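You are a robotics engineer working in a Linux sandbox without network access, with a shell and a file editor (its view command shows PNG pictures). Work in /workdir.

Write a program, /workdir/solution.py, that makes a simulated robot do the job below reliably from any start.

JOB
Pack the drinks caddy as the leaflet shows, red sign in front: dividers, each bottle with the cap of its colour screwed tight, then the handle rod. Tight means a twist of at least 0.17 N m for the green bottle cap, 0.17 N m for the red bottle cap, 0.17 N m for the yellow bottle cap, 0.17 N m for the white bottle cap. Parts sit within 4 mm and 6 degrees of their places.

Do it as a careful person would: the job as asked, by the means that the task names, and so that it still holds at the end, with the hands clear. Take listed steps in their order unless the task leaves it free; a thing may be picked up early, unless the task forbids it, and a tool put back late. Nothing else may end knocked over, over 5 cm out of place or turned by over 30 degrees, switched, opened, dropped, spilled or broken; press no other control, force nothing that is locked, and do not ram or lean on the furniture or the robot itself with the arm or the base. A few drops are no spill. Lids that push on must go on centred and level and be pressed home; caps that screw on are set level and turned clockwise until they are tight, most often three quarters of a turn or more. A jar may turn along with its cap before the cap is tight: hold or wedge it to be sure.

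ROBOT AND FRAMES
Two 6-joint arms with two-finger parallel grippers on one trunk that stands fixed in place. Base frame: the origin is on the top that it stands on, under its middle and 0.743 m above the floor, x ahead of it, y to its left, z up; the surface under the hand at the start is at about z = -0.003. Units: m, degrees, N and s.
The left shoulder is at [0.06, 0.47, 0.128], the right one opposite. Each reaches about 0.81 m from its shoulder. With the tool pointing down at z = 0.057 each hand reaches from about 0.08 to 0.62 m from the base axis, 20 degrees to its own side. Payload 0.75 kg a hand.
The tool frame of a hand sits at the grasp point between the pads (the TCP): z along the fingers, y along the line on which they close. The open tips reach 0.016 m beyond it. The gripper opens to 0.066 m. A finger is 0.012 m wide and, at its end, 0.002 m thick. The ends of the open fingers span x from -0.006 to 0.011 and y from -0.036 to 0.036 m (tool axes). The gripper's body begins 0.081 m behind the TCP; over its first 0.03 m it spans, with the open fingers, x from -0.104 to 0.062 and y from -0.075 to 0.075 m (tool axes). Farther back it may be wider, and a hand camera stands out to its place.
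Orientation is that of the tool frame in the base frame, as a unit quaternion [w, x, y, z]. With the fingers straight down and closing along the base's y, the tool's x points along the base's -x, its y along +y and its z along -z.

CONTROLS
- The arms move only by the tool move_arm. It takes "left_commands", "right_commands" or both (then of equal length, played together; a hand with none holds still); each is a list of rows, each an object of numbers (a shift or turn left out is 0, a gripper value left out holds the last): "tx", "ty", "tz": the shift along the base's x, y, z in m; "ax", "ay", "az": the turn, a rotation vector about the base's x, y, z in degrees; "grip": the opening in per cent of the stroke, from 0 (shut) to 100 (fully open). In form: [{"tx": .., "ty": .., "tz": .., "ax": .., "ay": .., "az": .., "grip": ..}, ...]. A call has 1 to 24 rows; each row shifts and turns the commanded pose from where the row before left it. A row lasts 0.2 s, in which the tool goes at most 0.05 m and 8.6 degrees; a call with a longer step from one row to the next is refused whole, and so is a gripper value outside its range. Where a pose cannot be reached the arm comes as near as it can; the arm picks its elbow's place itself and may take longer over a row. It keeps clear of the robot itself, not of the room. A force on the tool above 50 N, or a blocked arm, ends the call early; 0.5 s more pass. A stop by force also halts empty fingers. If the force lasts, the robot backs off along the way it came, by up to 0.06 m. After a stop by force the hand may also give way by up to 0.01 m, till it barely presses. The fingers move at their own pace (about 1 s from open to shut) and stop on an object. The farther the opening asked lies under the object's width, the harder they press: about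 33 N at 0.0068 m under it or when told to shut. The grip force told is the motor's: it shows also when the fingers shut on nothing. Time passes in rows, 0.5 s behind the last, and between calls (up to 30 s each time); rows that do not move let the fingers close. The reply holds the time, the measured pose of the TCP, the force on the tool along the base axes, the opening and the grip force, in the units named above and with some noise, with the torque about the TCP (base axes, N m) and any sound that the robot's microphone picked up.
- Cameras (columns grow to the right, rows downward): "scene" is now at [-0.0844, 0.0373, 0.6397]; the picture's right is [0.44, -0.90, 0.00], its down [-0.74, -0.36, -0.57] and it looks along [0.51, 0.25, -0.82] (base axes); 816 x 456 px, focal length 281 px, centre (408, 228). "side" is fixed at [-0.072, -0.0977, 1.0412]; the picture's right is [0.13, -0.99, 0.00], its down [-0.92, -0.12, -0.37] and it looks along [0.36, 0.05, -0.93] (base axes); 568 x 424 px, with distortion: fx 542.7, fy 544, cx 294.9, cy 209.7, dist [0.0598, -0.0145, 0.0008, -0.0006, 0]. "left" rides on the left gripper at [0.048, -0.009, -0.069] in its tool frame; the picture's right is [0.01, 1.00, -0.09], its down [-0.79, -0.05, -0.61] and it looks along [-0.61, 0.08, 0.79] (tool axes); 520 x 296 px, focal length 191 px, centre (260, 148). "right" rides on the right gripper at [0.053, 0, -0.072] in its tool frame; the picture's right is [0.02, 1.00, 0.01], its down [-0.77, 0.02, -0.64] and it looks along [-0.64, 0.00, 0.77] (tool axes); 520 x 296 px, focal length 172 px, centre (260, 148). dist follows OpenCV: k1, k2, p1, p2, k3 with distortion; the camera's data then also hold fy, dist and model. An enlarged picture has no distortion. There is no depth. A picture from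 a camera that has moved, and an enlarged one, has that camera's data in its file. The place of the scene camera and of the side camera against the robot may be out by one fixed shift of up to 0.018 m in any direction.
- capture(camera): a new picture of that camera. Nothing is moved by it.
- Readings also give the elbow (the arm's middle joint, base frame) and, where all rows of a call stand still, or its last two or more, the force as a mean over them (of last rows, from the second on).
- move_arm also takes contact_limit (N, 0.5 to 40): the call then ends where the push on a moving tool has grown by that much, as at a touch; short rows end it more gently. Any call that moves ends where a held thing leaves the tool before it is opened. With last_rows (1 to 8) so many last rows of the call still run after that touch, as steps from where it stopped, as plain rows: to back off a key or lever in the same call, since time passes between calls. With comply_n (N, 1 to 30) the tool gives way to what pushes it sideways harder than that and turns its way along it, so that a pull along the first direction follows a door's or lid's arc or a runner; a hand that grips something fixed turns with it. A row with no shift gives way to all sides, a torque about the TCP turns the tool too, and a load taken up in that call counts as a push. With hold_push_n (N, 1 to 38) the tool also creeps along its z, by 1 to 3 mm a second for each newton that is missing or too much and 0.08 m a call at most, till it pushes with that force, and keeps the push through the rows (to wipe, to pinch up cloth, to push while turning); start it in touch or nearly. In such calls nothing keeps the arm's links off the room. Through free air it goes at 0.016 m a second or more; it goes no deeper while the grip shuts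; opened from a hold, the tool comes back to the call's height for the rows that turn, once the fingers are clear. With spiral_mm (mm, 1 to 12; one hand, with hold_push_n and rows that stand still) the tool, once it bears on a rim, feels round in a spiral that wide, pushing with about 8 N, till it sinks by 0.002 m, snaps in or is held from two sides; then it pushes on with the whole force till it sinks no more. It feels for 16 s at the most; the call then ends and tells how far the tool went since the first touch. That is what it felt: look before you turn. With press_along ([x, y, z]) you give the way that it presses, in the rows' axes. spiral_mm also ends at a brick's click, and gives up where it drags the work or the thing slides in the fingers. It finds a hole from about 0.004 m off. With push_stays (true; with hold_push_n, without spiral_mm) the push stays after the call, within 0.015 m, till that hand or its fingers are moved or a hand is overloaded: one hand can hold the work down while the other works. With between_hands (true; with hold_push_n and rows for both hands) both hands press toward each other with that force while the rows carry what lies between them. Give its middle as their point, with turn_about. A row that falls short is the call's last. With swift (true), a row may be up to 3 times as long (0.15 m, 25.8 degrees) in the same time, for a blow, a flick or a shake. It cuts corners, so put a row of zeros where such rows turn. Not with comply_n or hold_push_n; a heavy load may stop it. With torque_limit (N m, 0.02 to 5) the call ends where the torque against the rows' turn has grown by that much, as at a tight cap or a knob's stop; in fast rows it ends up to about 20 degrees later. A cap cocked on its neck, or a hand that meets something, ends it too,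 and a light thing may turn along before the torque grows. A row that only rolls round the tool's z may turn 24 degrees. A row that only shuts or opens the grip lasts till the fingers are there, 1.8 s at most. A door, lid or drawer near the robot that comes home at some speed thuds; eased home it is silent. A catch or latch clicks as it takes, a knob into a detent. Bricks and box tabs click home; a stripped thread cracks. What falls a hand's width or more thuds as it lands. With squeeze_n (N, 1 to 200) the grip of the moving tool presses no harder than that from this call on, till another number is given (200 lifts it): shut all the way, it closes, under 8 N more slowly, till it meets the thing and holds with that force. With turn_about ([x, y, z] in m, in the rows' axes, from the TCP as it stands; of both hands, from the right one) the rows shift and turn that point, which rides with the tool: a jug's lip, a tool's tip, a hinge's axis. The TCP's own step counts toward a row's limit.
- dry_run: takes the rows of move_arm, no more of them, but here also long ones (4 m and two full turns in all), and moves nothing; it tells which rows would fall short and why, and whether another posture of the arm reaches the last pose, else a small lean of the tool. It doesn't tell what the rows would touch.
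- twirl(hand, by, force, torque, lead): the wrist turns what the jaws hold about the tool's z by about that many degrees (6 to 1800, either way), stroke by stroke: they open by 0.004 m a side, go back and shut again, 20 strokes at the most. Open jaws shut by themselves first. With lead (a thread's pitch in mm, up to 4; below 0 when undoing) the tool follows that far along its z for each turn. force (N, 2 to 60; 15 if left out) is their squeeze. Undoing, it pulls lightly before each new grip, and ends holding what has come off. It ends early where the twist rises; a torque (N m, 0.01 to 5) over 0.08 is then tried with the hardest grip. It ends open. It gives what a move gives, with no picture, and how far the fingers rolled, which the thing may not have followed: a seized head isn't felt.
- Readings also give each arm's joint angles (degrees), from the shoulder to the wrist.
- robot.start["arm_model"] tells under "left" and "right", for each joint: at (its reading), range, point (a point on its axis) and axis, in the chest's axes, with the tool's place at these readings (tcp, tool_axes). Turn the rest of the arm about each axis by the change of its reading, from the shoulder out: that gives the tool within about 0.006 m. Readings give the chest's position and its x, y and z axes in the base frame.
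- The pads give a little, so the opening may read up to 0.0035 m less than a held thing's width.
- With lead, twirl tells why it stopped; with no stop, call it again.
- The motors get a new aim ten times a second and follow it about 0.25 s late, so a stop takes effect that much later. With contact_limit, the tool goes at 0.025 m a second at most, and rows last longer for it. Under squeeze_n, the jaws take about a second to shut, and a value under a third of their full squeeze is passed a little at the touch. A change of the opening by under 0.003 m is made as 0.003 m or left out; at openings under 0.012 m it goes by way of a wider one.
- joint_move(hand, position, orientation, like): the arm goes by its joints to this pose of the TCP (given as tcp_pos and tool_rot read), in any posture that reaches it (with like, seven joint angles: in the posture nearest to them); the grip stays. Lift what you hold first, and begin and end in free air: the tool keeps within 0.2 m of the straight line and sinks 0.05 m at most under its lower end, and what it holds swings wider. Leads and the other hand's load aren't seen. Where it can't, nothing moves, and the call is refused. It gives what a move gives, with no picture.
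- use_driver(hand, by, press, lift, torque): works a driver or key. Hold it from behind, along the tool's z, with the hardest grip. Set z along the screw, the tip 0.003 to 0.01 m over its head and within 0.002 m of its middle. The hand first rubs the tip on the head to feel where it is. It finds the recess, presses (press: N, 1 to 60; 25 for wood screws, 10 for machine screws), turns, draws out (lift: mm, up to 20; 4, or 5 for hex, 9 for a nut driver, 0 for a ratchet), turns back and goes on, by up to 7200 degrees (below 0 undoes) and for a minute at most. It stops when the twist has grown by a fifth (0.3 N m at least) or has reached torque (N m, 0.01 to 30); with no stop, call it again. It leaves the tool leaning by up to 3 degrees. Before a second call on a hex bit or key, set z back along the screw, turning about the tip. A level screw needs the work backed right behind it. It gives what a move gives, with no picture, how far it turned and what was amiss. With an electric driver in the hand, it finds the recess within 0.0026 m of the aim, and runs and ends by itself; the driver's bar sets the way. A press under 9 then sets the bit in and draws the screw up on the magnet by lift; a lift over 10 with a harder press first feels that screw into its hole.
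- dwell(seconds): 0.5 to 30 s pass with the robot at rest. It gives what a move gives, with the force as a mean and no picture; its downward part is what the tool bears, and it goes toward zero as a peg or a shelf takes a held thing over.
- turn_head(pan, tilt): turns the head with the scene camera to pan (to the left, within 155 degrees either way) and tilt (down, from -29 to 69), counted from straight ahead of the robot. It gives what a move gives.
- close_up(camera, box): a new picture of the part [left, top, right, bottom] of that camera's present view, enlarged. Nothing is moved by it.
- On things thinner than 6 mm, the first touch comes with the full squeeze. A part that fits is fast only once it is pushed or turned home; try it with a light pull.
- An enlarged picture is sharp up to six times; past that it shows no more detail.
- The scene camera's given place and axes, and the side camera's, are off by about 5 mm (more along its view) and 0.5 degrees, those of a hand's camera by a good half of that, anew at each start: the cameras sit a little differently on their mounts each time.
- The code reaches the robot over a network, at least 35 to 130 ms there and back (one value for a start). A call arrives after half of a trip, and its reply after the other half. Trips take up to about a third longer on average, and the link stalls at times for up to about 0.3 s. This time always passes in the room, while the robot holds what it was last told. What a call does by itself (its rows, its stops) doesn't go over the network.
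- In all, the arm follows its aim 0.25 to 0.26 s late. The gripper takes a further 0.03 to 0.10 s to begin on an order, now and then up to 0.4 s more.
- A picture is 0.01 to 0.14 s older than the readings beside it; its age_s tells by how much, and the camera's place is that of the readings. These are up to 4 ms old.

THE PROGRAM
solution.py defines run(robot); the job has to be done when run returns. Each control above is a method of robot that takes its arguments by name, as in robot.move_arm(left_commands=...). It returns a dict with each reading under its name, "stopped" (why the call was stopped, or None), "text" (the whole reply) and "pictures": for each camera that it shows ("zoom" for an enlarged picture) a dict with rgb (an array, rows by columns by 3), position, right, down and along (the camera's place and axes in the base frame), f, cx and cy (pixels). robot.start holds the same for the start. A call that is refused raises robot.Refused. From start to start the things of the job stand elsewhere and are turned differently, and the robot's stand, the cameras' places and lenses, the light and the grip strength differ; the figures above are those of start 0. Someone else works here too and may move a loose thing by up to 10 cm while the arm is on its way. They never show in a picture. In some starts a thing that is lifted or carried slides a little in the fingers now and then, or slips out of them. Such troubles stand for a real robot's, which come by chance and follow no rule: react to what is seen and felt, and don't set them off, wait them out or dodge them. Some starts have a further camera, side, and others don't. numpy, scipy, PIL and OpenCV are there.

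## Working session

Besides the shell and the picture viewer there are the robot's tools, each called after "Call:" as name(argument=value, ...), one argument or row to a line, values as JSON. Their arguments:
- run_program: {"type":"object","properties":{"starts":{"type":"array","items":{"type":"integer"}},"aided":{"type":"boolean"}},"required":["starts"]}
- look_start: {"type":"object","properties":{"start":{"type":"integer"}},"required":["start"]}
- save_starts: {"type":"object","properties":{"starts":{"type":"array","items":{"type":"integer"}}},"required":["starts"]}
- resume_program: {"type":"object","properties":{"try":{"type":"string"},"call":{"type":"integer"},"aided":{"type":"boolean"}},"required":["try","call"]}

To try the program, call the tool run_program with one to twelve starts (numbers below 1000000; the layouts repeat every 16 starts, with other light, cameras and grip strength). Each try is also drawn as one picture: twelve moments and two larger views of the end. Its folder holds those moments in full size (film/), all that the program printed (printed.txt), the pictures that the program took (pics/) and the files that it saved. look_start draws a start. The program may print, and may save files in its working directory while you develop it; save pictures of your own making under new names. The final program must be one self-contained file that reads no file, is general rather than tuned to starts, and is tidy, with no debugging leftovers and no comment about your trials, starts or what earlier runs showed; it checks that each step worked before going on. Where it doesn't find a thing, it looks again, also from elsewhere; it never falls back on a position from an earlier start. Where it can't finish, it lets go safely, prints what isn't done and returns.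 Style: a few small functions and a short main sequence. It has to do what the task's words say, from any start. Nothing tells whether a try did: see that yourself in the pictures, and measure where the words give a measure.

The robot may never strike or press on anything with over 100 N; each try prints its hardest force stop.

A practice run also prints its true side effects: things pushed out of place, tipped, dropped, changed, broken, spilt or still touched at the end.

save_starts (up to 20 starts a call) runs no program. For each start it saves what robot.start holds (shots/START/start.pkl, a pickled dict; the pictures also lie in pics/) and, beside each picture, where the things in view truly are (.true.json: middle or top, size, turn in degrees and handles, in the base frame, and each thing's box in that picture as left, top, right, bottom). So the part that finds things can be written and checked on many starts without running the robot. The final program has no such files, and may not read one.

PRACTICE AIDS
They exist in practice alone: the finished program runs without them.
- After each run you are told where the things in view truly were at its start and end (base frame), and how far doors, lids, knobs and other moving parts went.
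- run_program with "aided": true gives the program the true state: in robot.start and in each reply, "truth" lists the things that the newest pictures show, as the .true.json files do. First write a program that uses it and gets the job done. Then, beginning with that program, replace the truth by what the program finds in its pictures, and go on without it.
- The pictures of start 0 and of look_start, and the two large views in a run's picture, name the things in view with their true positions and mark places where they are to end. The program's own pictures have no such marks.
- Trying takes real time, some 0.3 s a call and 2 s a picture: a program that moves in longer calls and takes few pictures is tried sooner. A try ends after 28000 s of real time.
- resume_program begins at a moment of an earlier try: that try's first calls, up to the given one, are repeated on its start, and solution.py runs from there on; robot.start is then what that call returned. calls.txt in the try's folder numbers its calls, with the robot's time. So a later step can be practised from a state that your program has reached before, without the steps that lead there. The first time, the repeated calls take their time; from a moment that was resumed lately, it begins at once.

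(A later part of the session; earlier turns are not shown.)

```bash
cd /workdir; cat src/a_geometry.py src/c_vision.py
```

```text
"""Pack the drinks caddy: dividers, bottles, caps, handle rod."""
from contextlib import contextmanager, suppress
from functools import lru_cache
from itertools import product

import cv2
import numpy as np
from numpy.linalg import inv, norm
from scipy.spatial import ConvexHull
from scipy.spatial.transform import Rotation

MM = 0.001


class Trouble(Exception):
    """A step that did not work."""


# ---------------------------------------------------------------- geometry

def rot(*vector):
    """Rotation matrix of a rotation vector in degrees."""
    return Rotation.from_rotvec(np.ravel(vector).astype(float), degrees=True).as_matrix()


def rotvec(R):
    return Rotation.from_matrix(R[:3, :3]).as_rotvec(degrees=True)


def pose(p=(0, 0, 0), R=np.eye(3)):
    T = np.eye(4)
    T[:3, :3], T[:3, 3] = R, p
    return T


def apply(T, points):
    return np.asarray(points) @ T[:3, :3].T + T[:3, 3]


def nudged(T, shift=(0, 0, 0), turn=(0, 0, 0)):
    """T shifted, and turned about its own origin, along the base axes."""
    return pose(T[:3, 3] + shift, rot(turn) @ T[:3, :3])


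def raised(T, height):
    return nudged(T, (0, 0, height))


def gap(A, B):
    """The shift and the turn that take pose A to pose B."""
    return B[:3, 3] - A[:3, 3], rotvec(B[:3, :3] @ A[:3, :3].T)


def along(T, distance):
    """T moved along its own z."""
    return nudged(T, distance * T[:3, 2])


def unit(v):
    return np.asarray(v, float) / norm(v)


def capped(v, most):
    return v * min(1, most / (norm(v) + 1e-9))


def heading(T):
    return np.degrees(np.arctan2(T[1, 0], T[0, 0]))


def wrap(angle, period=360):
    return (angle + period / 2) % period - period / 2


def grid(*axes):
    return np.stack(np.meshgrid(*axes, indexing="ij"), -1).reshape(-1, len(axes)).astype(float)


def span(half, step):
    n = np.ceil(half / step)
    return np.arange(-n, n + 1) * step


class Placed:
    """Something with a pose T. It may ride on a carrier, and then keeps its seat on that."""

    def __init__(self, seat, carrier=None):
        self.seat, self.carrier = seat, carrier

    @property
    def T(self):
        return self.carrier.T @ self.seat if self.carrier else self.seat

    @T.setter
    def T(self, T):
        self.seat = inv(self.carrier.T) @ T if self.carrier else T

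    def ride(self, carrier):
        self.carrier, self.T = carrier, self.T

    def rides(self, thing):
        return self is thing or bool(self.carrier and self.carrier.rides(thing))

    def hinge(self, rider):
        """The frame in which a rider's small shifts and turns are told."""
        return pose(rider.T[:3, 3], self.T[:3, :3])

    def frame(self):
        return self.carrier.hinge(self) if self.carrier else pose(self.T[:3, 3])


# ---------------------------------------------------------------- fitting shapes to pictures

def camera_pose(picture):
    U, _, Vt = np.linalg.svd(np.c_[picture["right"], picture["down"], picture["along"]])
    return pose(picture["position"], U @ Vt)


class View(Placed):
    """A picture at the pose of its camera, and the hands that block its sight."""

    def __init__(self, picture, camera, hands=()):
        super().__init__(np.eye(4), camera)
        self.f, self.centre = picture["f"], np.array([picture["cx"], picture["cy"]]) - 0.5
        self.rgb = np.asarray(picture["rgb"], np.uint8)
        self.size = np.array(self.rgb.shape[1::-1])
        self.log = np.log(cv2.GaussianBlur(self.rgb.astype(np.float32), (0, 0), 0.7) + 25)
        self.hands, self.distances, self.maps, self.margin = hands, None, {}, 0.7

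    def project(self, points):
        x = apply(inv(self.T), points)
        return self.centre + self.f * x[..., :2] / np.maximum(x[..., 2:], MM)

    def pixels(self, points, motions):
        """Columns and rows of the points after each of many motions (4 x 4)."""
        x = np.float32((inv(self.T) @ motions)[:, :3]) @ np.float32(np.c_[points, np.ones(len(points))].T)
        return np.float32(self.f) * x[:, :2] / np.maximum(x[:, 2:], MM) + np.float32(self.centre)[:, None]

    def sample(self, maps, layers, points, motions):
        """For each motion, the mean over the points of what their layers of the maps hold."""
        u, v = np.int32(self.pixels(points, motions) + 0.5).swapaxes(0, 1)
        inside = (u >= 0) & (u < self.size[0]) & (v >= 0) & (v < self.size[1])
        return (maps[layers, v * inside, u * inside] * inside).sum(1) / max(len(points), 1)

    def contains(self, X):
        uv = self.project(X)
        return (apply(inv(self.T), X)[:, 2] > 0.02) & (uv > 3).all(1) & (uv < self.size - 4).all(1)

    def visible(self, X, bodies):
        """Indices of the points of the first body that are in the picture and not hidden."""
        eye, uv, index = self.T[:3, 3], self.project(X), np.flatnonzero(self.contains(X))
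        for other in [*self.hands, *bodies]:
            box = self.project(other.bounds(5))
            if len(index) and (box.min(0) < uv[index].max(0)).all() and (box.max(0) > uv[index].min(0)).all():
                margin = -0.15 if other is bodies[0] else self.margin if other in bodies or self.rides(other.carrier) else 5
                index = index[~other.shape.hides(other.local(eye), other.local(X[index]), margin)]
        return index

    def edges(self, body, others=()):
        """Indices of the body's edge samples that can be seen."""
        index = body.shape.outline(body.local(self.T[:3, 3]))
        return index[self.visible(body.world(body.shape.points[index]), list(dict.fromkeys([body, *others])))]

    def tints(self):
        """Log red/green and green/blue of each pixel, against the picture's grey."""
        return -np.diff(self.log - np.median(self.log[::4, ::4], axis=(0, 1)), axis=2)

    def tint(self, X, bodies):
        """The tint of the more colourful half of the points in sight; with none in sight, one that no part has."""
        u, v = np.int32(self.project(X[self.visible(X, bodies)]) + 0.5).T
        tints = self.tints()[v, u]
        strength = norm(tints, axis=1)
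        return np.median(tints[strength >= np.median(strength)], axis=0) if len(u) else -np.ones(2)

    def trace(self, body, index):
        """Place, pixel, image direction and weight (by image length) of edge samples."""
        shape = body.shape
        X = body.world(shape.points[index])
        uv = self.project(X)
        way = (self.project(body.world(shape.points[index] + 0.01 * shape.tangents[index])) - uv) * 100
        size = norm(way, axis=1) + 1e-9
        return X, uv, way / size[:, None], np.minimum(size * shape.lengths[index], 6) / 6

    def nearest_edges(self, uv, way, sigma):
        """The offset across each sample to the likeliest picture edge, and a weight from 0 to 1."""
        steps = span(int(2.5 * sigma + 3), 1)
        lines = uv[:, None] + steps[:, None] * (way[:, ::-1] * (-1, 1))[:, None]
        profile = np.mean([cv2.remap(self.log, (lines + a * way[:, None]).astype(np.float32), None,
                                     cv2.INTER_LINEAR, borderMode=cv2.BORDER_REPLICATE)
                           for a in (-1.5, 0, 1.5)], axis=0)
        slope = norm(profile[:, 2:] - profile[:, :-2], axis=2)
        a, b, c = slope[:, :-2], slope[:, 1:-1], slope[:, 2:]
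        peak = (b > a) & (b >= c)
        offset = peak * (steps[2:-2] + 0.5 * (c - a) / np.maximum(2 * b - a - c, 1e-6))
        weight = peak * b ** 2 / (b ** 2 + 0.1 ** 2) * (0.5 + 0.5 * b / (slope.max(1, keepdims=True) + 1e-6))
        weight = weight * np.exp(-0.5 * (offset / sigma) ** 2)
        best = np.arange(len(uv)), weight.argmax(1)
        return offset[best], weight[best]

    def closeness(self, tolerance):
        """For each of 8 edge directions, a map of how near such an edge is, less the local mean."""
        if self.distances is None:
            smooth = cv2.GaussianBlur(self.log, (0, 0), 0.8)
            gx, gy = (cv2.Sobel(smooth, cv2.CV_32F, *d) for d in ((1, 0), (0, 1)))
            strongest = (gx ** 2 + gy ** 2).argmax(2)[..., None]
            gx, gy = (np.take_along_axis(g, strongest, 2)[..., 0] for g in (gx, gy))
            edges = cv2.Canny(np.int16(gx * 500), np.int16(gy * 500), 45, 100, L2gradient=True) > 0
            angle = np.degrees(np.arctan2(gy, gx)) + 90
            self.distances = [cv2.distanceTransform(np.uint8(~edges | (abs(wrap(angle - 22.5 * k, 180)) > 20)),
                                                    cv2.DIST_L2, 3) for k in range(8)]
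        if tolerance not in self.maps:
            maps = [np.exp(-0.5 * np.minimum(d / tolerance, 9) ** 2) for d in self.distances]
            self.maps[tolerance] = np.array([m - 0.7 * cv2.blur(m, (8 * tolerance + 1,) * 2) for m in maps])
        return self.maps[tolerance]


def fit(views, bodies, free, others=(), sigmas=(3, 2, 1.3, 1), scale_sd=0.0, moved=()):
    """Move the free things till the bodies' edges lie on those in the pictures.

    free maps each thing to six standard deviations (mm, degrees) of its pose; moved tells by how many it has left that already.
    Returns the share of the visible edges that the pictures show, of each body with its riders and of "all".
    """
    things = list(free)
    sd = np.r_[np.ravel([free[t] for t in things]), scale_sd]
    moved = np.pad(moved, (0, len(sd) - len(moved)))
    for sigma in sigmas:
        seen = [(v, b, v.edges(b, [*bodies, *others])) for v in views for b in bodies]
        for _ in range(2):
            A, y, tally = np.eye(len(sd)), -moved, {b: np.zeros(2) for b in bodies}
            for view, body, index in (s for s in seen if len(s[2])):
                X, uv, way, length = view.trace(body, index)
                offset, weight = view.nearest_edges(uv, way, sigma)
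                tally[body] += weight @ length, length.sum()
                across, T = way[:, ::-1] * (-1, 1), view.T
                g = np.c_[across * view.f, -((uv - view.centre) * across).sum(1)] @ T[:3, :3].T
                g /= ((X - T[:3, 3]) @ T[:3, 2])[:, None]
                J = np.zeros((len(X), len(sd)))
                J[:, -1] = (g * (X - body.T[:3, 3])).sum(1)
                for k, thing in enumerate(things):
                    if body.rides(thing) != view.rides(thing):
                        F = thing.frame()
                        R = F[:3, :3] * (1 if body.rides(thing) else -1)
                        J[:, 6 * k:6 * k + 6] = np.c_[g @ R * MM, np.radians(np.cross(X - F[:3, 3], g)) @ R]
                J, weight = J * sd, weight * length / (2 * sigma ** 2)
                A, y = A + J.T @ (J * weight[:, None]), y + J.T @ (weight * offset)
            step = np.linalg.solve(A, y)
            moved += step
            for thing, change in zip(things, (sd * step)[:-1].reshape(-1, 1, 6)):
                thing.T = motions_of(thing, change)[0] @ thing.T
            for body in bodies:
                body.scale *= 1 + scale_sd * step[-1]
    sums = {key: sum(tally[b] for b in bodies if key == "all" or b.rides(key)) for key in [*bodies, "all"]}
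    return {key: found / (total + 3) for key, (found, total) in sums.items()}


def resolve(views, body, others):
    """Of the poses in which a body looks much the same, take one that clearly has more edges seen and fewer missed."""
    def tally(T):
        body.T, found, total = T, 0, 1
        fit(views, [body], {body: [1, 1, 1, 0.1, 0.1, 5]}, others, (1.5,))
        for view in views:
            _, uv, way, length = view.trace(body, view.edges(body, others))
            if len(uv):
                found, total = found + length @ view.nearest_edges(uv, way, 1)[1], total + length.sum()
        return found, total, body.T

    if body.aliases and not body.fallen():
        start = body.T
        found, total, _ = tally(start)
        gains = [(min(f - found / total * t, f - found - 0.35 * (t - total)), T)
                 for f, t, T in (tally(start @ alias) for alias in body.aliases)]
        body.T = max([(1.2, start), *gains], key=lambda gain: gain[0])[1]


class Outline:
    """A sample of the edges that a view shows of some bodies, to try many small motions on."""

    def __init__(self, view, bodies, others=(), count=160):
        traces = [view.trace(b, view.edges(b, [*bodies, *others])) for b in bodies]
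        X, _, way, length = (np.concatenate(column) for column in zip(*traces))
        direction = np.round(np.degrees(np.arctan2(way[:, 1], way[:, 0])) / 22.5).astype(int) % 8
        weight = length / np.sqrt(np.bincount(direction, length)[direction] + 3)
        pick = np.searchsorted(np.cumsum(weight), np.linspace(0.001, 0.999, count * (len(X) > 8)) * weight.sum())
        self.view, self.points, self.direction = view, X[pick], direction[pick]

    def scores(self, motions, maps):
        return self.view.sample(maps, self.direction, self.points, motions)


def motions_of(thing, changes):
    """The motions (4 x 4) that shift a thing and turn it about its origin by rows of mm and degrees."""
    origin, axes = thing.frame()[:3, 3], thing.frame()[:3, :3]
    motions = np.tile(np.eye(4), (len(changes), 1, 1))
    motions[:, :3, :3] = Rotation.from_rotvec(changes[:, 3:] @ axes.T, degrees=True).as_matrix()
    motions[:, :3, 3] = origin - motions[:, :3, :3] @ origin + changes[:, :3] @ axes.T * MM
    return motions


def peaks(scores, places, apart, count):
    """Indices of the best scores whose places lie apart from each other."""
    scores, found = np.array(scores, float), []
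    while len(found) < count and np.isfinite(scores).any():
        found.append(scores.argmax())
        scores[norm(places - places[found[-1]], axis=1) < apart] = -np.inf
    return found


def search(thing, sd, views, bodies, others=()):
    """Move one thing to where the pictures agree best, within a few standard deviations (mm, degrees). Returns how many."""
    outlines = [o for view in views for o in [Outline(view, bodies, others)] if o.points.size]
    random, steps = np.random.default_rng(0), np.zeros((1, 6))

    def motions(steps):
        return inv(motions_of(thing, steps * sd)) if views[0].rides(thing) else motions_of(thing, steps * sd)

    spreads = [norm(o.view.pixels(o.points, motions(random.normal(size=(50, 6)))).std(0), axis=0).mean() for o in outlines]
    for width, count, keep in ((1.3, 5000, 8), (0.4, 500, 5), (0.15, 500, 1)) if outlines else ():
        steps = (steps[:, None] + width * random.normal(size=(count, 6))).reshape(-1, 6)
        scores = np.mean([o.scores(motions(steps), o.view.closeness(int(np.clip(spread * width ** 0.6 / 7, 2, 12))))
                          for o, spread in zip(outlines, spreads)], axis=0)
        places = np.hstack([o.view.pixels(o.points[::20], motions(steps)).reshape(len(steps), -1) for o in outlines])
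        steps = steps[peaks(scores - 0.002 * (steps ** 2).sum(1), places, 0.8 * norm(spreads), keep)]
    thing.T = motions_of(thing, steps * sd)[0] @ thing.T
    return steps[0]


def match(thing, sd, views, bodies, others, widths=(0, 1, 1.7, 3)):
    """Fit one thing, searching ever more widely till the pictures show most of the bodies' edges. Returns that share.

    A fit counts less the farther it lies from the expected pose.
    """
    start, frame, results = thing.T, thing.frame(), []
    for width in widths:
        thing.T = start
        moved = search(thing, width * np.array(sd), views, bodies, others) if width else ()
        share = fit(views, bodies, {thing: max(width, 1) * np.array(sd)}, others, moved=moved)["all"]
        change = inv(frame) @ thing.T @ inv(start) @ frame
        surprise = norm(np.r_[change[:3, 3] / MM, rotvec(change)] / np.maximum(sd, 0.1))
        results.append((share - min(0.002 * surprise ** 2, 0.1), share, thing.T))
        if results[-1][0] > 0.58:
            break
    _, share, thing.T = max(results, key=lambda result: result[0])
    return share
```

```bash
cd /workdir; cat src/d_arm.py src/e_finding.py src/f_planning.py
```

```text
# ---------------------------------------------------------------- the robot

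DOWN = np.diag([-1.0, 1.0, -1.0])
STILL = (0, 0, 0)
STROKE = 66.0
PINCH = np.array([3.5, 0, 9]) * MM
UPPER_ARM, FOREARM, HAND = 0.306, 0.3, 0.2
HAND_CORNERS = np.vstack([grid((-33, 24), (-75, 0, 75), (-81,)), (62, 0, -65), (-108, 0, -111)]) * MM
BASE_REACH = (0.1, 0.08, 0.03)


class Arm(Placed):
    """One arm. Its pose is the true one: the reading plus the error that the cameras last showed."""

    def __init__(self, rig, name):
        self.rig, self.name, self.side, self.carrier = rig, name, 1 if name == "left" else -1, None
        self.shoulder = np.add(rig.state["arm_model"][name]["point"][1], rig.state["chest position"])
        self.error, self.seen, self.drag, self.failures = np.zeros((2, 3)), None, [1.5] * 3, []
        self.load, self.origin, self.bracing = None, None, False
        self.update()
        self.camera = Placed(inv(self.read) @ camera_pose(rig.state["pictures"][name]), self)

    def reading(self, name):
        return np.array(self.rig.state[f"{self.name}_{name}"])

    def update(self):
        position, quaternion, width = map(self.reading, ("tcp_pos", "tool_rot", "grip_width"))
        self.read = pose(position, Rotation.from_quat(np.roll(quaternion, -1)).as_matrix())
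        self.seat, self.opening = nudged(self.read, *self.error), width / MM

    @Placed.T.setter
    def T(self, T):
        self.seat, self.error = T, np.array(gap(self.read, T))

    def hinge(self, rider):
        return self.T @ pose(PINCH)

    def hand(self):
        return Body(self.name, hand_shape(round(self.opening)), carrier=self)

    def wide_open(self):
        return self.opening > STROKE - 3

    def doubt(self):
        """Standard deviations of its pose (mm, degrees): they grow with the way since the last look."""
        if self.seen is None:
            return np.array([8, 8, 8, 3, 3, 4.5])
        shift, turn = gap(self.seen, self.read)
        way = 20 * norm(shift) + 0.04 * norm(turn)
        return np.array([1, 1, 1, 0.33, 0.33, 0.33]) * (min(1 + way, 4) if way > 0.04 or not self.wide_open() else 0.1)

    def pivot(self):
        """The frame that is steered: at the tip of the load, or else the tool's."""
        return pose(apply(inv(self.T), self.load.world(self.load.shape.tip))) if self.load else np.eye(4)

    def expected(self, T):
        """The reading at a true pose. The present error counts less the farther off that is."""
        return nudged(T, *-self.error * max(0, 1 - norm(T[:3, 3] - self.T[:3, 3]) / 0.3))

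    def joints(self, T):
        """Stretch (0 to 1), then forearm roll, wrist pitch and wrist roll in degrees, for a tool pose."""
        T = self.expected(T)
        wrist = T[:3, 3] - HAND * T[:3, 2] - self.shoulder
        reach = norm(wrist)
        across = unit([-wrist[1], wrist[0], 0])
        bend = np.arccos(np.clip((FOREARM ** 2 + reach ** 2 - UPPER_ARM ** 2) / (2 * FOREARM * reach), -1, 1))
        forearm, z = rot(np.degrees(bend) * across) @ unit(wrist), T[:3, 2]
        bent = z * np.copysign(1, self.reading("joint angles")[5])
        x = np.cross(unit(np.cross(forearm, bent)), z)
        angles = (np.arctan2(bent @ across, bent @ np.cross(across, forearm)), np.arccos(forearm @ z),
                  np.arctan2(np.cross(x, T[:3, 0]) @ z, x @ T[:3, 0]))
        return reach / (UPPER_ARM + FOREARM), *np.degrees(angles)

    def slack(self, T):
        """How far a pose is inside the arm's range: below 0 out of reach, 1 or more at ease."""
        stretch, twist, pitch, roll = self.joints(T)
        T = self.expected(T)
        x, y, _ = along(T, -HAND)[:3, 3]
        from_base = (apply(T, HAND_CORNERS) - self.shoulder) * (1, -self.side, 1) - BASE_REACH
        return min((0.985 - stretch) / 0.06, (stretch - 0.25) / 0.1, (100 - abs(twist)) / 40,
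                   (120 - pitch) / 10, (pitch - 15) / 20, (168 - abs(roll)) / 20,
                   (np.hypot(x, max(y * self.side, 0)) - 0.065) / 0.045, from_base.max(1).min() / 0.025)

    def line(self, start, goal, step):
        """Poses along a straight line. They turn about the vertical, the way round that the wrist allows."""
        roll = self.joints(goal)[3] - self.joints(start)[3] if norm(gap(start, goal)[1]) > 20 else 0
        start, goal = start @ self.pivot(), goal @ self.pivot()
        *_, z, w = Rotation.from_matrix((goal @ inv(start))[:3, :3]).as_quat()
        yaw = wrap(2 * np.degrees(np.arctan2(z, w)) + roll) - roll
        shift, tilt = gap(start, nudged(goal, turn=(0, 0, -yaw)))
        n = int(max(norm(shift) / step, (norm(tilt) + abs(yaw)) / 8)) + 1
        return [nudged(nudged(start, t * shift, t * tilt), turn=(0, 0, t * yaw)) @ inv(self.pivot())
                for t in np.arange(n + 1) / n]

    def send(self, rows):
        """Play rows of (shift, turn) or (shift, turn, opening in mm)."""
        rows = [dict(zip(("tx", "ty", "tz", "ax", "ay", "az", "grip"),
                         map(float, [*row[0], *row[1], *(min(100, 100 * g / STROKE) for g in row[2:])])))
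                for row in rows]
        for k in range(0, len(rows), 24):
            self.rig.call("move_arm", **{f"{self.name}_commands": rows[k:k + 24]})

    def move(self, goal, step=0.03):
        poses = [nudged(T, *-self.error) for T in self.line(self.T, goal, step)]
        self.send([gap(a, b) for a, b in zip(poses, poses[1:])])

    def reach(self, goal, step=0.03):
        """Move, and make up for it if the soft joints fall well short."""
        self.move(goal, step)
        if norm(self.miss(goal)[0]) > 8:
            self.move(goal, 0.01)

    def swing(self, goal, pitch):
        """Go by the joints, to the posture whose wrist is bent by about that much."""
        T = nudged(goal, *-self.error)
        self.rig.call("joint_move", hand=self.name, position=T[:3, 3].tolist(),
                      orientation=np.roll(Rotation.from_matrix(T[:3, :3]).as_quat(), 1).tolist(),
                      like=[*self.reading("joint angles")[:4].tolist(), 0, pitch, 0])
        self.seen = None

    def miss(self, goal):
        """The shift in mm and the turn that the pivot still has to make to a goal."""
        shift, turn = gap(self.T @ self.pivot(), goal @ self.pivot())
        return shift / MM, turn

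    def shift(self, shift, turn):
        """Shift the pivot by so many mm, and turn the tool about it."""
        self.move(nudged(self.T @ self.pivot(), shift * MM, capped(turn, 12)) @ inv(self.pivot()), 0.005)

    def settle(self, goal, within):
        """Creep to within so many mm and degrees of a pose. The joints stick and slip, so that widens with each step."""
        farthest = norm(self.miss(goal)[0]) + 4
        for n in range(16):
            shift, turn = self.miss(goal)
            if max(norm(shift * (1, 1, 0.6)), norm(turn)) < within + 0.08 * n or norm(shift) > farthest:
                break
            self.shift(capped(0.6 * shift, 3), 0.6 * turn)

    def feed(self, goal, way=(0, 0, -1), step=4.0, limit=4.0):
        """Go to a goal along a way in short steps that mend the sideways error. False if something blocks it."""
        if self.slack(goal) < -0.08 * min(1 + self.rig.retries, 5):
            raise Trouble(f"the {self.name} arm does not reach that far")
        way, aheads = np.array(way), []
        while len(aheads) < 7 or aheads[-7] - aheads[-1] > 1.5:
            shift, turn = self.miss(goal)
            ahead = shift @ way
            aheads.append(ahead)
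            if ahead < 1 and norm(turn) < 3:
                break
            self.shift(capped(0.8 * (shift - ahead * way), 6) + min(step, ahead + 1.5) * (ahead >= 1) * way, 0.8 * turn)
            push = -self.reading("ft_force") @ way
            if push > max(np.median(self.drag[-15:]), 1) + limit:
                return False
            if way[2] < -0.5 and ahead - self.miss(goal)[0] @ way > step / 2:
                self.drag.append(push)
        return aheads[-1] < 1

    def roll(self, angle):
        """Turn the wrist clockwise. Returns the twist against that, in N m."""
        rows, z = int(abs(angle) / 21) + 1, self.read[:3, 2]
        self.send([(STILL, angle / rows * z)] * rows)
        return -z @ self.reading("moment")

    def grip(self, opening):
        self.send([(STILL, STILL, opening)])


class Rig:
    """The robot: its last readings, its two arms and its cameras."""

    def __init__(self, robot):
        self.robot, self.state = robot, dict(robot.start)
        self.left, self.right = self.arms = [Arm(self, name) for name in ("left", "right")]
        self.head = Placed(camera_pose(self.state["pictures"]["scene"]))
        self.parts = {name: Body(name, shape) for kind, shape in KINDS.items() for name in TINTS if name.endswith(kind)}
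        self.caddy, self.rod, self.clarity, self.table = self.parts["caddy"], self.parts["rod"], 0.62, 0.0
        self.back, self.behind, self.retries = ZONE[0][1], False, 0

    def known(self):
        return [part for part in self.parts.values() if part.known]

    def packed(self):
        return [part for part in self.known() if part.rides(self.caddy)]

    def call(self, control, **arguments):
        reply = getattr(self.robot, control)(**arguments)
        self.state.update({key: value for key, value in reply.items() if key != "pictures"})
        for arm in self.arms:
            arm.update()
        if reply["stopped"]:
            raise Trouble(reply["stopped"])
        return reply

    def aim_head(self, pan, tilt):
        self.call("turn_head", pan=pan, tilt=tilt)
        self.head.T = camera_pose(self.call("capture", camera="scene")["pictures"]["scene"])

    def view(self, points, arm=None):
        """A picture from an arm's camera or from the head, enlarged to the given points."""
        name, camera = (arm.name, arm.camera) if arm else ("scene", self.head)
        whole = View(self.state["pictures"][name], camera)
        uv = np.clip(whole.project(points), 0, whole.size)
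        half = np.clip(max(np.ptp(uv, axis=0) / whole.size) / 2, 1 / 12, 1 / 2) * whole.size
        middle = np.clip((uv.min(0) + uv.max(0)) / 2, half, whole.size - half)
        box = [int(v) for v in (*(middle - half), *(middle + half))]
        picture = self.call("close_up", camera=name, box=box)["pictures"]["zoom"]
        return View(picture, camera, [a.hand() for a in self.arms])

    def calibrate(self, arm):
        """Find where the hand camera truly sits, from the open fingertips in its picture."""
        tips = Body("fingertips", fingertip_shape(arm.opening), carrier=arm)
        view = self.view(tips.bounds(8), arm)
        view.hands, sd = [], [4, 4, 4, 0.05, 0.05, 0.05]
        search(arm.camera, sd, [view], [tips])
        return fit([view], [tips], {arm.camera: sd})[tips]


# ---------------------------------------------------------------- finding the parts

ZONE = ((-0.1, 0.6), (-0.39, 0.45))
IN_SIGHT = np.array([(0.1, -0.2, 0), (0.1, 0.42, 0), (0.35, -0.36, 0), (0.56, -0.22, 0.15), (0.52, 0.42, 0.05)])
CLOSE_BY = grid((-0.1, 0.25), (-0.39, 0.39), (0,))
TINTS = {"caddy": (0.14, 0.23), "long divider": (0.13, 0.21), "short divider": (0.24, 0.27), "rod": (0.11, 0.27),
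         "green cap": (-0.48, 0.43), "red cap": (0.83, 0), "yellow cap": (0.13, 0.88), "white cap": (0, -0.04),
         "green bottle": (-0.06, 0.52), "red bottle": (0.9, -0.27), "yellow bottle": (0.25, 0.9),
         "white bottle": (0.01, -0.02)}
KINDS = {"caddy": CADDY, "bottle": BOTTLE, "cap": CAP, "long divider": LONG, "short divider": SHORT, "rod": ROD}
YAW_STEP = {BOTTLE: 15, CAP: 180}
REST_HEIGHT = {CADDY: 0, BOTTLE: 5 * MM, ROD: 25 * MM}
FALLEN = {BOTTLE: ((19, 90, 0), (24, 90, 90)), ROD: ((-10, 0, 0), (-18, 0, 0)),  # height of the middle, tilt, roll
          **dict.fromkeys((LONG, SHORT), ((2, 90, 0), (9, 102, 0), (12, 72, 0), (25, 45, 0)))}


def freedom(body, slide, sink, turn):
    """Standard deviations of the pose of a body at rest."""
    tilt = turn if body.fallen() else min(turn, 3) if body.shape is ROD else 0.1
    return [slide, slide, sink, tilt, tilt, turn * (body.shape is not CAP)]


def tint_error(tints, name, palest=0.7):
    """How far tints are from a part's own, which may look paler or deeper."""
    own = np.array(TINTS[name])
    return norm(tints - np.clip(tints @ own / (own @ own), palest, 1.6)[..., None] * own, axis=-1)


def coloured_points(shape):
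    """Where a shape shows its colour: a bottle does on its shoulder."""
    return shape.skin[abs(shape.skin[:, 2] - 94) < 8] if shape is BOTTLE else shape.skin


def colour_of(view, body, others):
    return view.tint(body.world(coloured_points(body.shape)), [body, *others])


def wrong_colour(rig, view, part):
    """Whether another part of the same shape is seen in its place."""
    tint = colour_of(view, part, rig.known())
    errors = {other: tint_error(tint, other.name, 0.35) for other in rig.parts.values() if other.shape is part.shape}
    return errors[part] > min(errors.values()) + 0.15


def postures(part, fallen):
    """The poses in which a part may rest on the origin."""
    return np.array([pose(R=rot(0, 0, yaw)) for yaw in range(0, 180, YAW_STEP.get(part.shape, 5))]
                    + [part.at((0, 0, height), rot(0, 0, yaw) @ rot(tilt, 0, 0) @ rot(0, 0, roll)) @ part.at(-part.shape.middle)
                       for height, tilt, roll in FALLEN.get(part.shape, ()) if fallen for yaw in range(0, 360, 8)])


def proposals(view, part, poses, height, others, count):
    """Bodies in those poses, anywhere in the zone, where the picture has the part's edges and colour."""
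    shape, scale, tile, rows = part.shape, part.scale, 0.14, []
    colour = np.exp(-0.5 * (tint_error(view.tints(), part.name) / (0.06 + 0.08 * norm(TINTS[part.name]))) ** 2)
    skin = np.random.default_rng(0).choice(coloured_points(shape), 40)
    offsets = grid(*[np.arange(-tile / 2, tile / 2, 5 * MM)] * 2, (0, ))
    motions = motions_of(Placed(np.eye(4)), np.c_[offsets / MM, 0 * offsets])
    for middle in grid(*(np.arange(low + tile / 2, high + tile / 3, tile) for low, high in ZONE), (height,)):
        for n, T in enumerate(poses):
            trial = Body("", shape, pose(middle) @ T, scale)
            coloured = view.sample(colour[None], 0, trial.world(skin), motions)
            near = np.flatnonzero(coloured > 0.15)
            if len(near):
                scores = Outline(view, [trial], count=100).scores(motions[near], view.closeness(3))
                scores = scores * view.contains(trial.bounds()).mean() + 0.3 * np.minimum(coloured[near], 0.6)
                rows += [(scores[k], *(middle + offsets[near[k]]), n) for k in peaks(scores, offsets[near], 0.025, 5)]
    rows, found = np.reshape(rows, (-1, 5)), []
    looks = np.array([[*np.outer(T[:3, 0], T[:3, 0]).flat, *T[:3, 2]] for T in poses])
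    for place in rows[peaks(rows[:, 0], rows[:, 1:4], 0.02, 8 * count), 1:4]:
        here = rows[norm(rows[:, 1:4] - place, axis=1) < 0.012]
        best = here[peaks(here[:, 0], looks[np.int32(here[:, 4])], 0.64, 4 if shape is BOTTLE else 1)]
        found.append([Body("", shape, pose(row[1:4]) @ poses[int(row[4])], scale) for row in best])
    found = [bodies for bodies in found if in_sight(view, bodies[0], others) > 0.5 and not overlaps(bodies[0], others, 6)]
    return sum(found[:count], [])


def overlaps(body, others, depth=2.3):
    """Whether it lies within another body. Thin parts stand well apart."""
    points = body.world(np.vstack([body.shape.skin, body.shape.corners.mean(0)]))
    return any(other.shape.distance(other.local(points)) < (3 if {body.shape, other.shape} == {LONG, SHORT} else -depth)
               for other in others)


def in_sight(view, body, others):
    """The share of a body's outline that is in the picture and behind nothing else."""
    shape, eye = body.shape, body.local(view.T[:3, 3])
    return len(view.edges(body, others)) / max(np.sum(~shape.hides(eye, shape.points[shape.outline(eye)])), 1)


def merit(view, body, others):
    """How much a body at its pose looks like the part that it is named for."""
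    share = fit([view], [body], {body: freedom(body, 2, 1, 2)}, others, (1.5, 1))[body]
    return share * min(1, 0.5 + in_sight(view, body, others)) - tint_error(colour_of(view, body, others), body.name)


def oddness(rig, body):
    """What speaks against a place: it is behind the work, or a close look has not shown the part there."""
    disproved = any(norm(body.T[:3, 3] - place) < 0.02 for place in rig.parts[body.name].disproved)
    return 3 * max(body.bounds()[:, 0].max() - rig.back, 0) + 0.3 * disproved


def locate(rig, view, wanted, least):
    """Search a picture for parts of one shape, and tell them by colour. The first one found gives the scale."""
    shape, first = wanted[0].shape, not rig.known()
    others = [other for other in rig.known() if not any(other.rides(part) for part in wanted)]
    height = rig.table + REST_HEIGHT.get(shape, 8 * MM)
    trials = [Body(part.name, shape, body.T, part.scale * size) for part in wanted
              for body in proposals(view, part, postures(part, rig.retries), height, others, 4 - first + rig.retries)
              for size in ((0.94, 1, 1.06) if first else (1,))]
    for body in trials * (2 if shape is CADDY else 1):
        search(body, freedom(body, 3, 2, 5), [view], [body], others)
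        fit([view], [body], {body: freedom(body, 3, 2, 4)}, others, scale_sd=0.03 * first)
    for _ in wanted:
        merits = {body: merit(view, body, others) - oddness(rig, body) for body in trials if not overlaps(body, others)}
        best = max(merits, key=merits.get, default=None)
        if not best or merits[best] < least:
            return False
        part = rig.parts[best.name]
        part.carrier, part.T, part.scale, part.known = None, best.T, best.scale, True
        others, trials = [*others, part], [body for body in trials if body.name != best.name]
    return True


def face_sign(view, caddy):
    """Turn the caddy's frame so that its -y wall is the one with the red sign."""
    if caddy.local(view.T[:3, 3])[1] > 0:
        caddy.T = nudged(caddy.T, turn=(0, 0, 180))
    red_green, green_blue = view.tint(caddy.world(grid(span(36, 6), (-57.3,), range(15, 42, 4))), [caddy])
    if red_green - green_blue < 0.08:
        caddy.T = nudged(caddy.T, turn=(0, 0, 180))


def find_missing(rig, view, least):
    for shape in KINDS.values():
        missing = [part for part in rig.parts.values() if part.shape is shape and not part.known]
        if missing and (shape is CADDY or rig.caddy.known):
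            for part in missing:
                part.scale = rig.caddy.scale
            locate(rig, view, missing, least)
            if shape is CADDY and rig.caddy.known:
                face_sign(view, rig.caddy)
            if shape is BOTTLE and len(missing) == 4 and len(rig.known()) > 3:
                rig.back = max(part.T[0, 3] for part in rig.known()) + 0.05


def find_caddy(rig):
    """Find the caddy and what it holds, also if it was moved: by the head camera, or by a hand's that has stood still."""
    def sighting(arm, margin, widths):
        caddy.T = start
        view = rig.view(caddy.bounds(margin), arm)
        return match(caddy, freedom(caddy, 5, 0.2, 2.5), [view], rig.packed(), rig.known(), widths) - 0.08 * bool(arm), caddy.T

    caddy, start, still = rig.caddy, rig.caddy.T, [arm for arm in rig.arms if arm.doubt()[0] < 1]
    for arm in rig.arms:
        arm.seen = np.eye(4)
    for margin, widths in ((30, (1, 2)), (130, (4, 8, 10))):
        share, caddy.T = max((sighting(arm, margin, widths) for arm in (None, *still)), key=lambda s: s[0])
        if share > 0.45:
            return
    caddy.T, view = start, rig.view(IN_SIGHT)
    if not locate(rig, view, [caddy], 0.33):
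        raise Trouble("the caddy cannot be found")
    face_sign(view, caddy)


def recheck(rig, shape):
    """See by the head camera whether any loose part of a shape has been moved."""
    loose = [part for part in rig.known() if part.shape is shape and not part.carrier]
    view = loose and rig.view(IN_SIGHT)
    for part in loose:
        twin, others = Body(part.name, shape, part.T, part.scale), [other for other in rig.known() if other is not part]
        search(twin, freedom(twin, 3, 2, 5), [view], [twin], others)
        if in_sight(view, twin, others) > 0.3 and merit(view, twin, others) < 0.3:
            locate(rig, view, [part], 0.5)


# ---------------------------------------------------------------- planning

CRASH = 1000
LEAFLET_LEAN = 0.4


def leeway(rig, arm, T):
    """The arm's slack at a pose, or less if the hand is near the table or the leaflet that leans behind the parts."""
    x, _, z = apply(T, [PINCH, *HAND_CORNERS]).T
    return min(arm.slack(T), (z[1:].min() - rig.table - 0.024) / 0.03, (rig.back + LEAFLET_LEAN * z - x).min() / 0.03)


def clearances(rig, T, opening, load=None, ignore=None):
    """The room in mm between each part and a hand at T with its load."""
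    tool = Placed(T)
    moving = [Body("", hand_shape(round(opening)), carrier=tool)]
    moving += [Body("", load.shape, load.seat, load.scale, tool)] if load else []
    return np.array([min(body.distance(part) for body in moving) for part in rig.known()
                     if not part.rides(ignore) and not part.rides(load)] + [ROOMY])


def leg_cost(rig, arm, start, goal, bound=CRASH):
    """The length of a straight move, plus penalties for passing near things or the ends of the arm's range, or high with a load."""
    cost, widest = norm(gap(start, goal)[0]), -np.inf
    for T in arm.line(start, goal, 0.01):
        room = clearances(rig, T, arm.opening, arm.load)
        low = (apply(T, arm.pivot()[:3, 3])[2] - rig.table) / MM - 5
        cost += 0.75 * (np.maximum(1 - np.r_[room, low] / ROOMY, 0) ** 3).sum() + CRASH * (room < np.minimum(widest - 4, 3)).any()
        cost += 10 * max(0.2 - leeway(rig, arm, T), 0) + 1.5 * max(T[0, 3] - 0.45, 0)
        cost += max(low - 120, 0) * MM if arm.load and arm.load.shape in (BOTTLE, LONG, SHORT) else 0
        widest = np.maximum(widest, room)
        if cost > bound:
            break
    return cost


def detours(rig, arm, T):
    """Ways (cost, poses) from a pose into the open: up or aside, and from there on toward the arm's own side."""
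    sides = ((0, 0), (-0.06, 0), (0.06, 0), (-0.11, 0), (0.11, 0), (0, 0.1 * arm.side))
    ends = [nudged(T, (*side, up)) for up in (0, 0.04, 0.09, 0.14) for side in sides]
    ways = sorted(((leg_cost(rig, arm, T, end), [end]) for end in ends), key=lambda way: way[0])
    return ways + [(cost + leg_cost(rig, arm, end, far), [end, far]) for cost, (end,) in ways[:8]
                   for far in [nudged(end, (0, 0.18 * arm.side, 0))]]


def travel(rig, arm, goal):
    """Go to a pose by the cheapest way: straight, or by a detour at either end."""
    best, stops = leg_cost(rig, arm, arm.T, goal), []
    if best > norm(gap(arm.T, goal)[0]) + 0.1:
        ways = [(a + b + norm(gap(A[-1], B[-1])[0]), a + b, A, B)
                for (a, A), (b, B) in product(detours(rig, arm, arm.T), detours(rig, arm, goal))]
        for least, ends, A, B in sorted(ways, key=lambda way: way[0]):
            cost = ends + leg_cost(rig, arm, A[-1], B[-1], min(best, CRASH) - ends) if least < 0.9 * best else best
            if cost < best:
                best, stops = cost, A + B[::-1]
    if best > CRASH:
        raise Trouble(f"there is no free way for the {arm.name} hand")
    for T in (*stops, goal):
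        if norm(np.r_[arm.miss(T)]) > 12 or T is goal:
            arm.reach(T, 0.02 if arm.load else 0.03)


def grasp(part, point, azimuth, tilt):
    """The pose of the tool, in the part's frame, that pinches one of its points."""
    return part.at(point, rot(0, 0, azimuth) @ rot(0, tilt, 0) @ DOWN) @ pose(-PINCH)


def ease(rig, arm, T, opening, part):
    """How comfortable a hand pose is: below 0 it is out of reach or collides, 1 is all that can be asked.

    Each grip that has failed there halves it.
    """
    slack = min(leeway(rig, arm, T), arm.slack(raised(T, 0.08)) + 0.1, arm.slack(along(T, -0.06)) + 0.1)
    failures = sum(norm(shift) < 0.01 and norm(turn) < 35 for shift, turn in (gap(F, T) for F in arm.failures))
    return slack if slack < 0 else min(2 * slack, 1, clearances(rig, T, opening, ignore=part).min() / 15) / 2 ** failures


def choose(rig, arms, part, grasps, goals, opening):
    """The best (merit, arm, grasp, goal) to take a part from where it is to one of the goals.

    The first arm is taken if it does well enough.
    """
    options = []
    for arm in arms:
        if any(option[0] > 0.3 for option in options):
            break
        rated = {}
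        for hold, bonus in grasps:
            T = part.T @ hold
            here = ease(rig, arm, T, opening, part) + 0.2
            bonus -= 0.0005 * norm(gap(arm.T, T)[1]) + 0.1 * norm(gap(arm.T, T)[0])
            for goal in goals if here > 0 else ():
                key = tuple((goal.T @ hold).round(3).flat)
                there = rated[key] = rated.get(key) or ease(rig, arm, goal.T @ hold, opening - 6, part)
                options.append((min(here, there) + 0.1 * (here + there) + bonus, arm, hold, goal))
    return max(options, key=lambda option: option[0], default=(-1, None, None, None))
```

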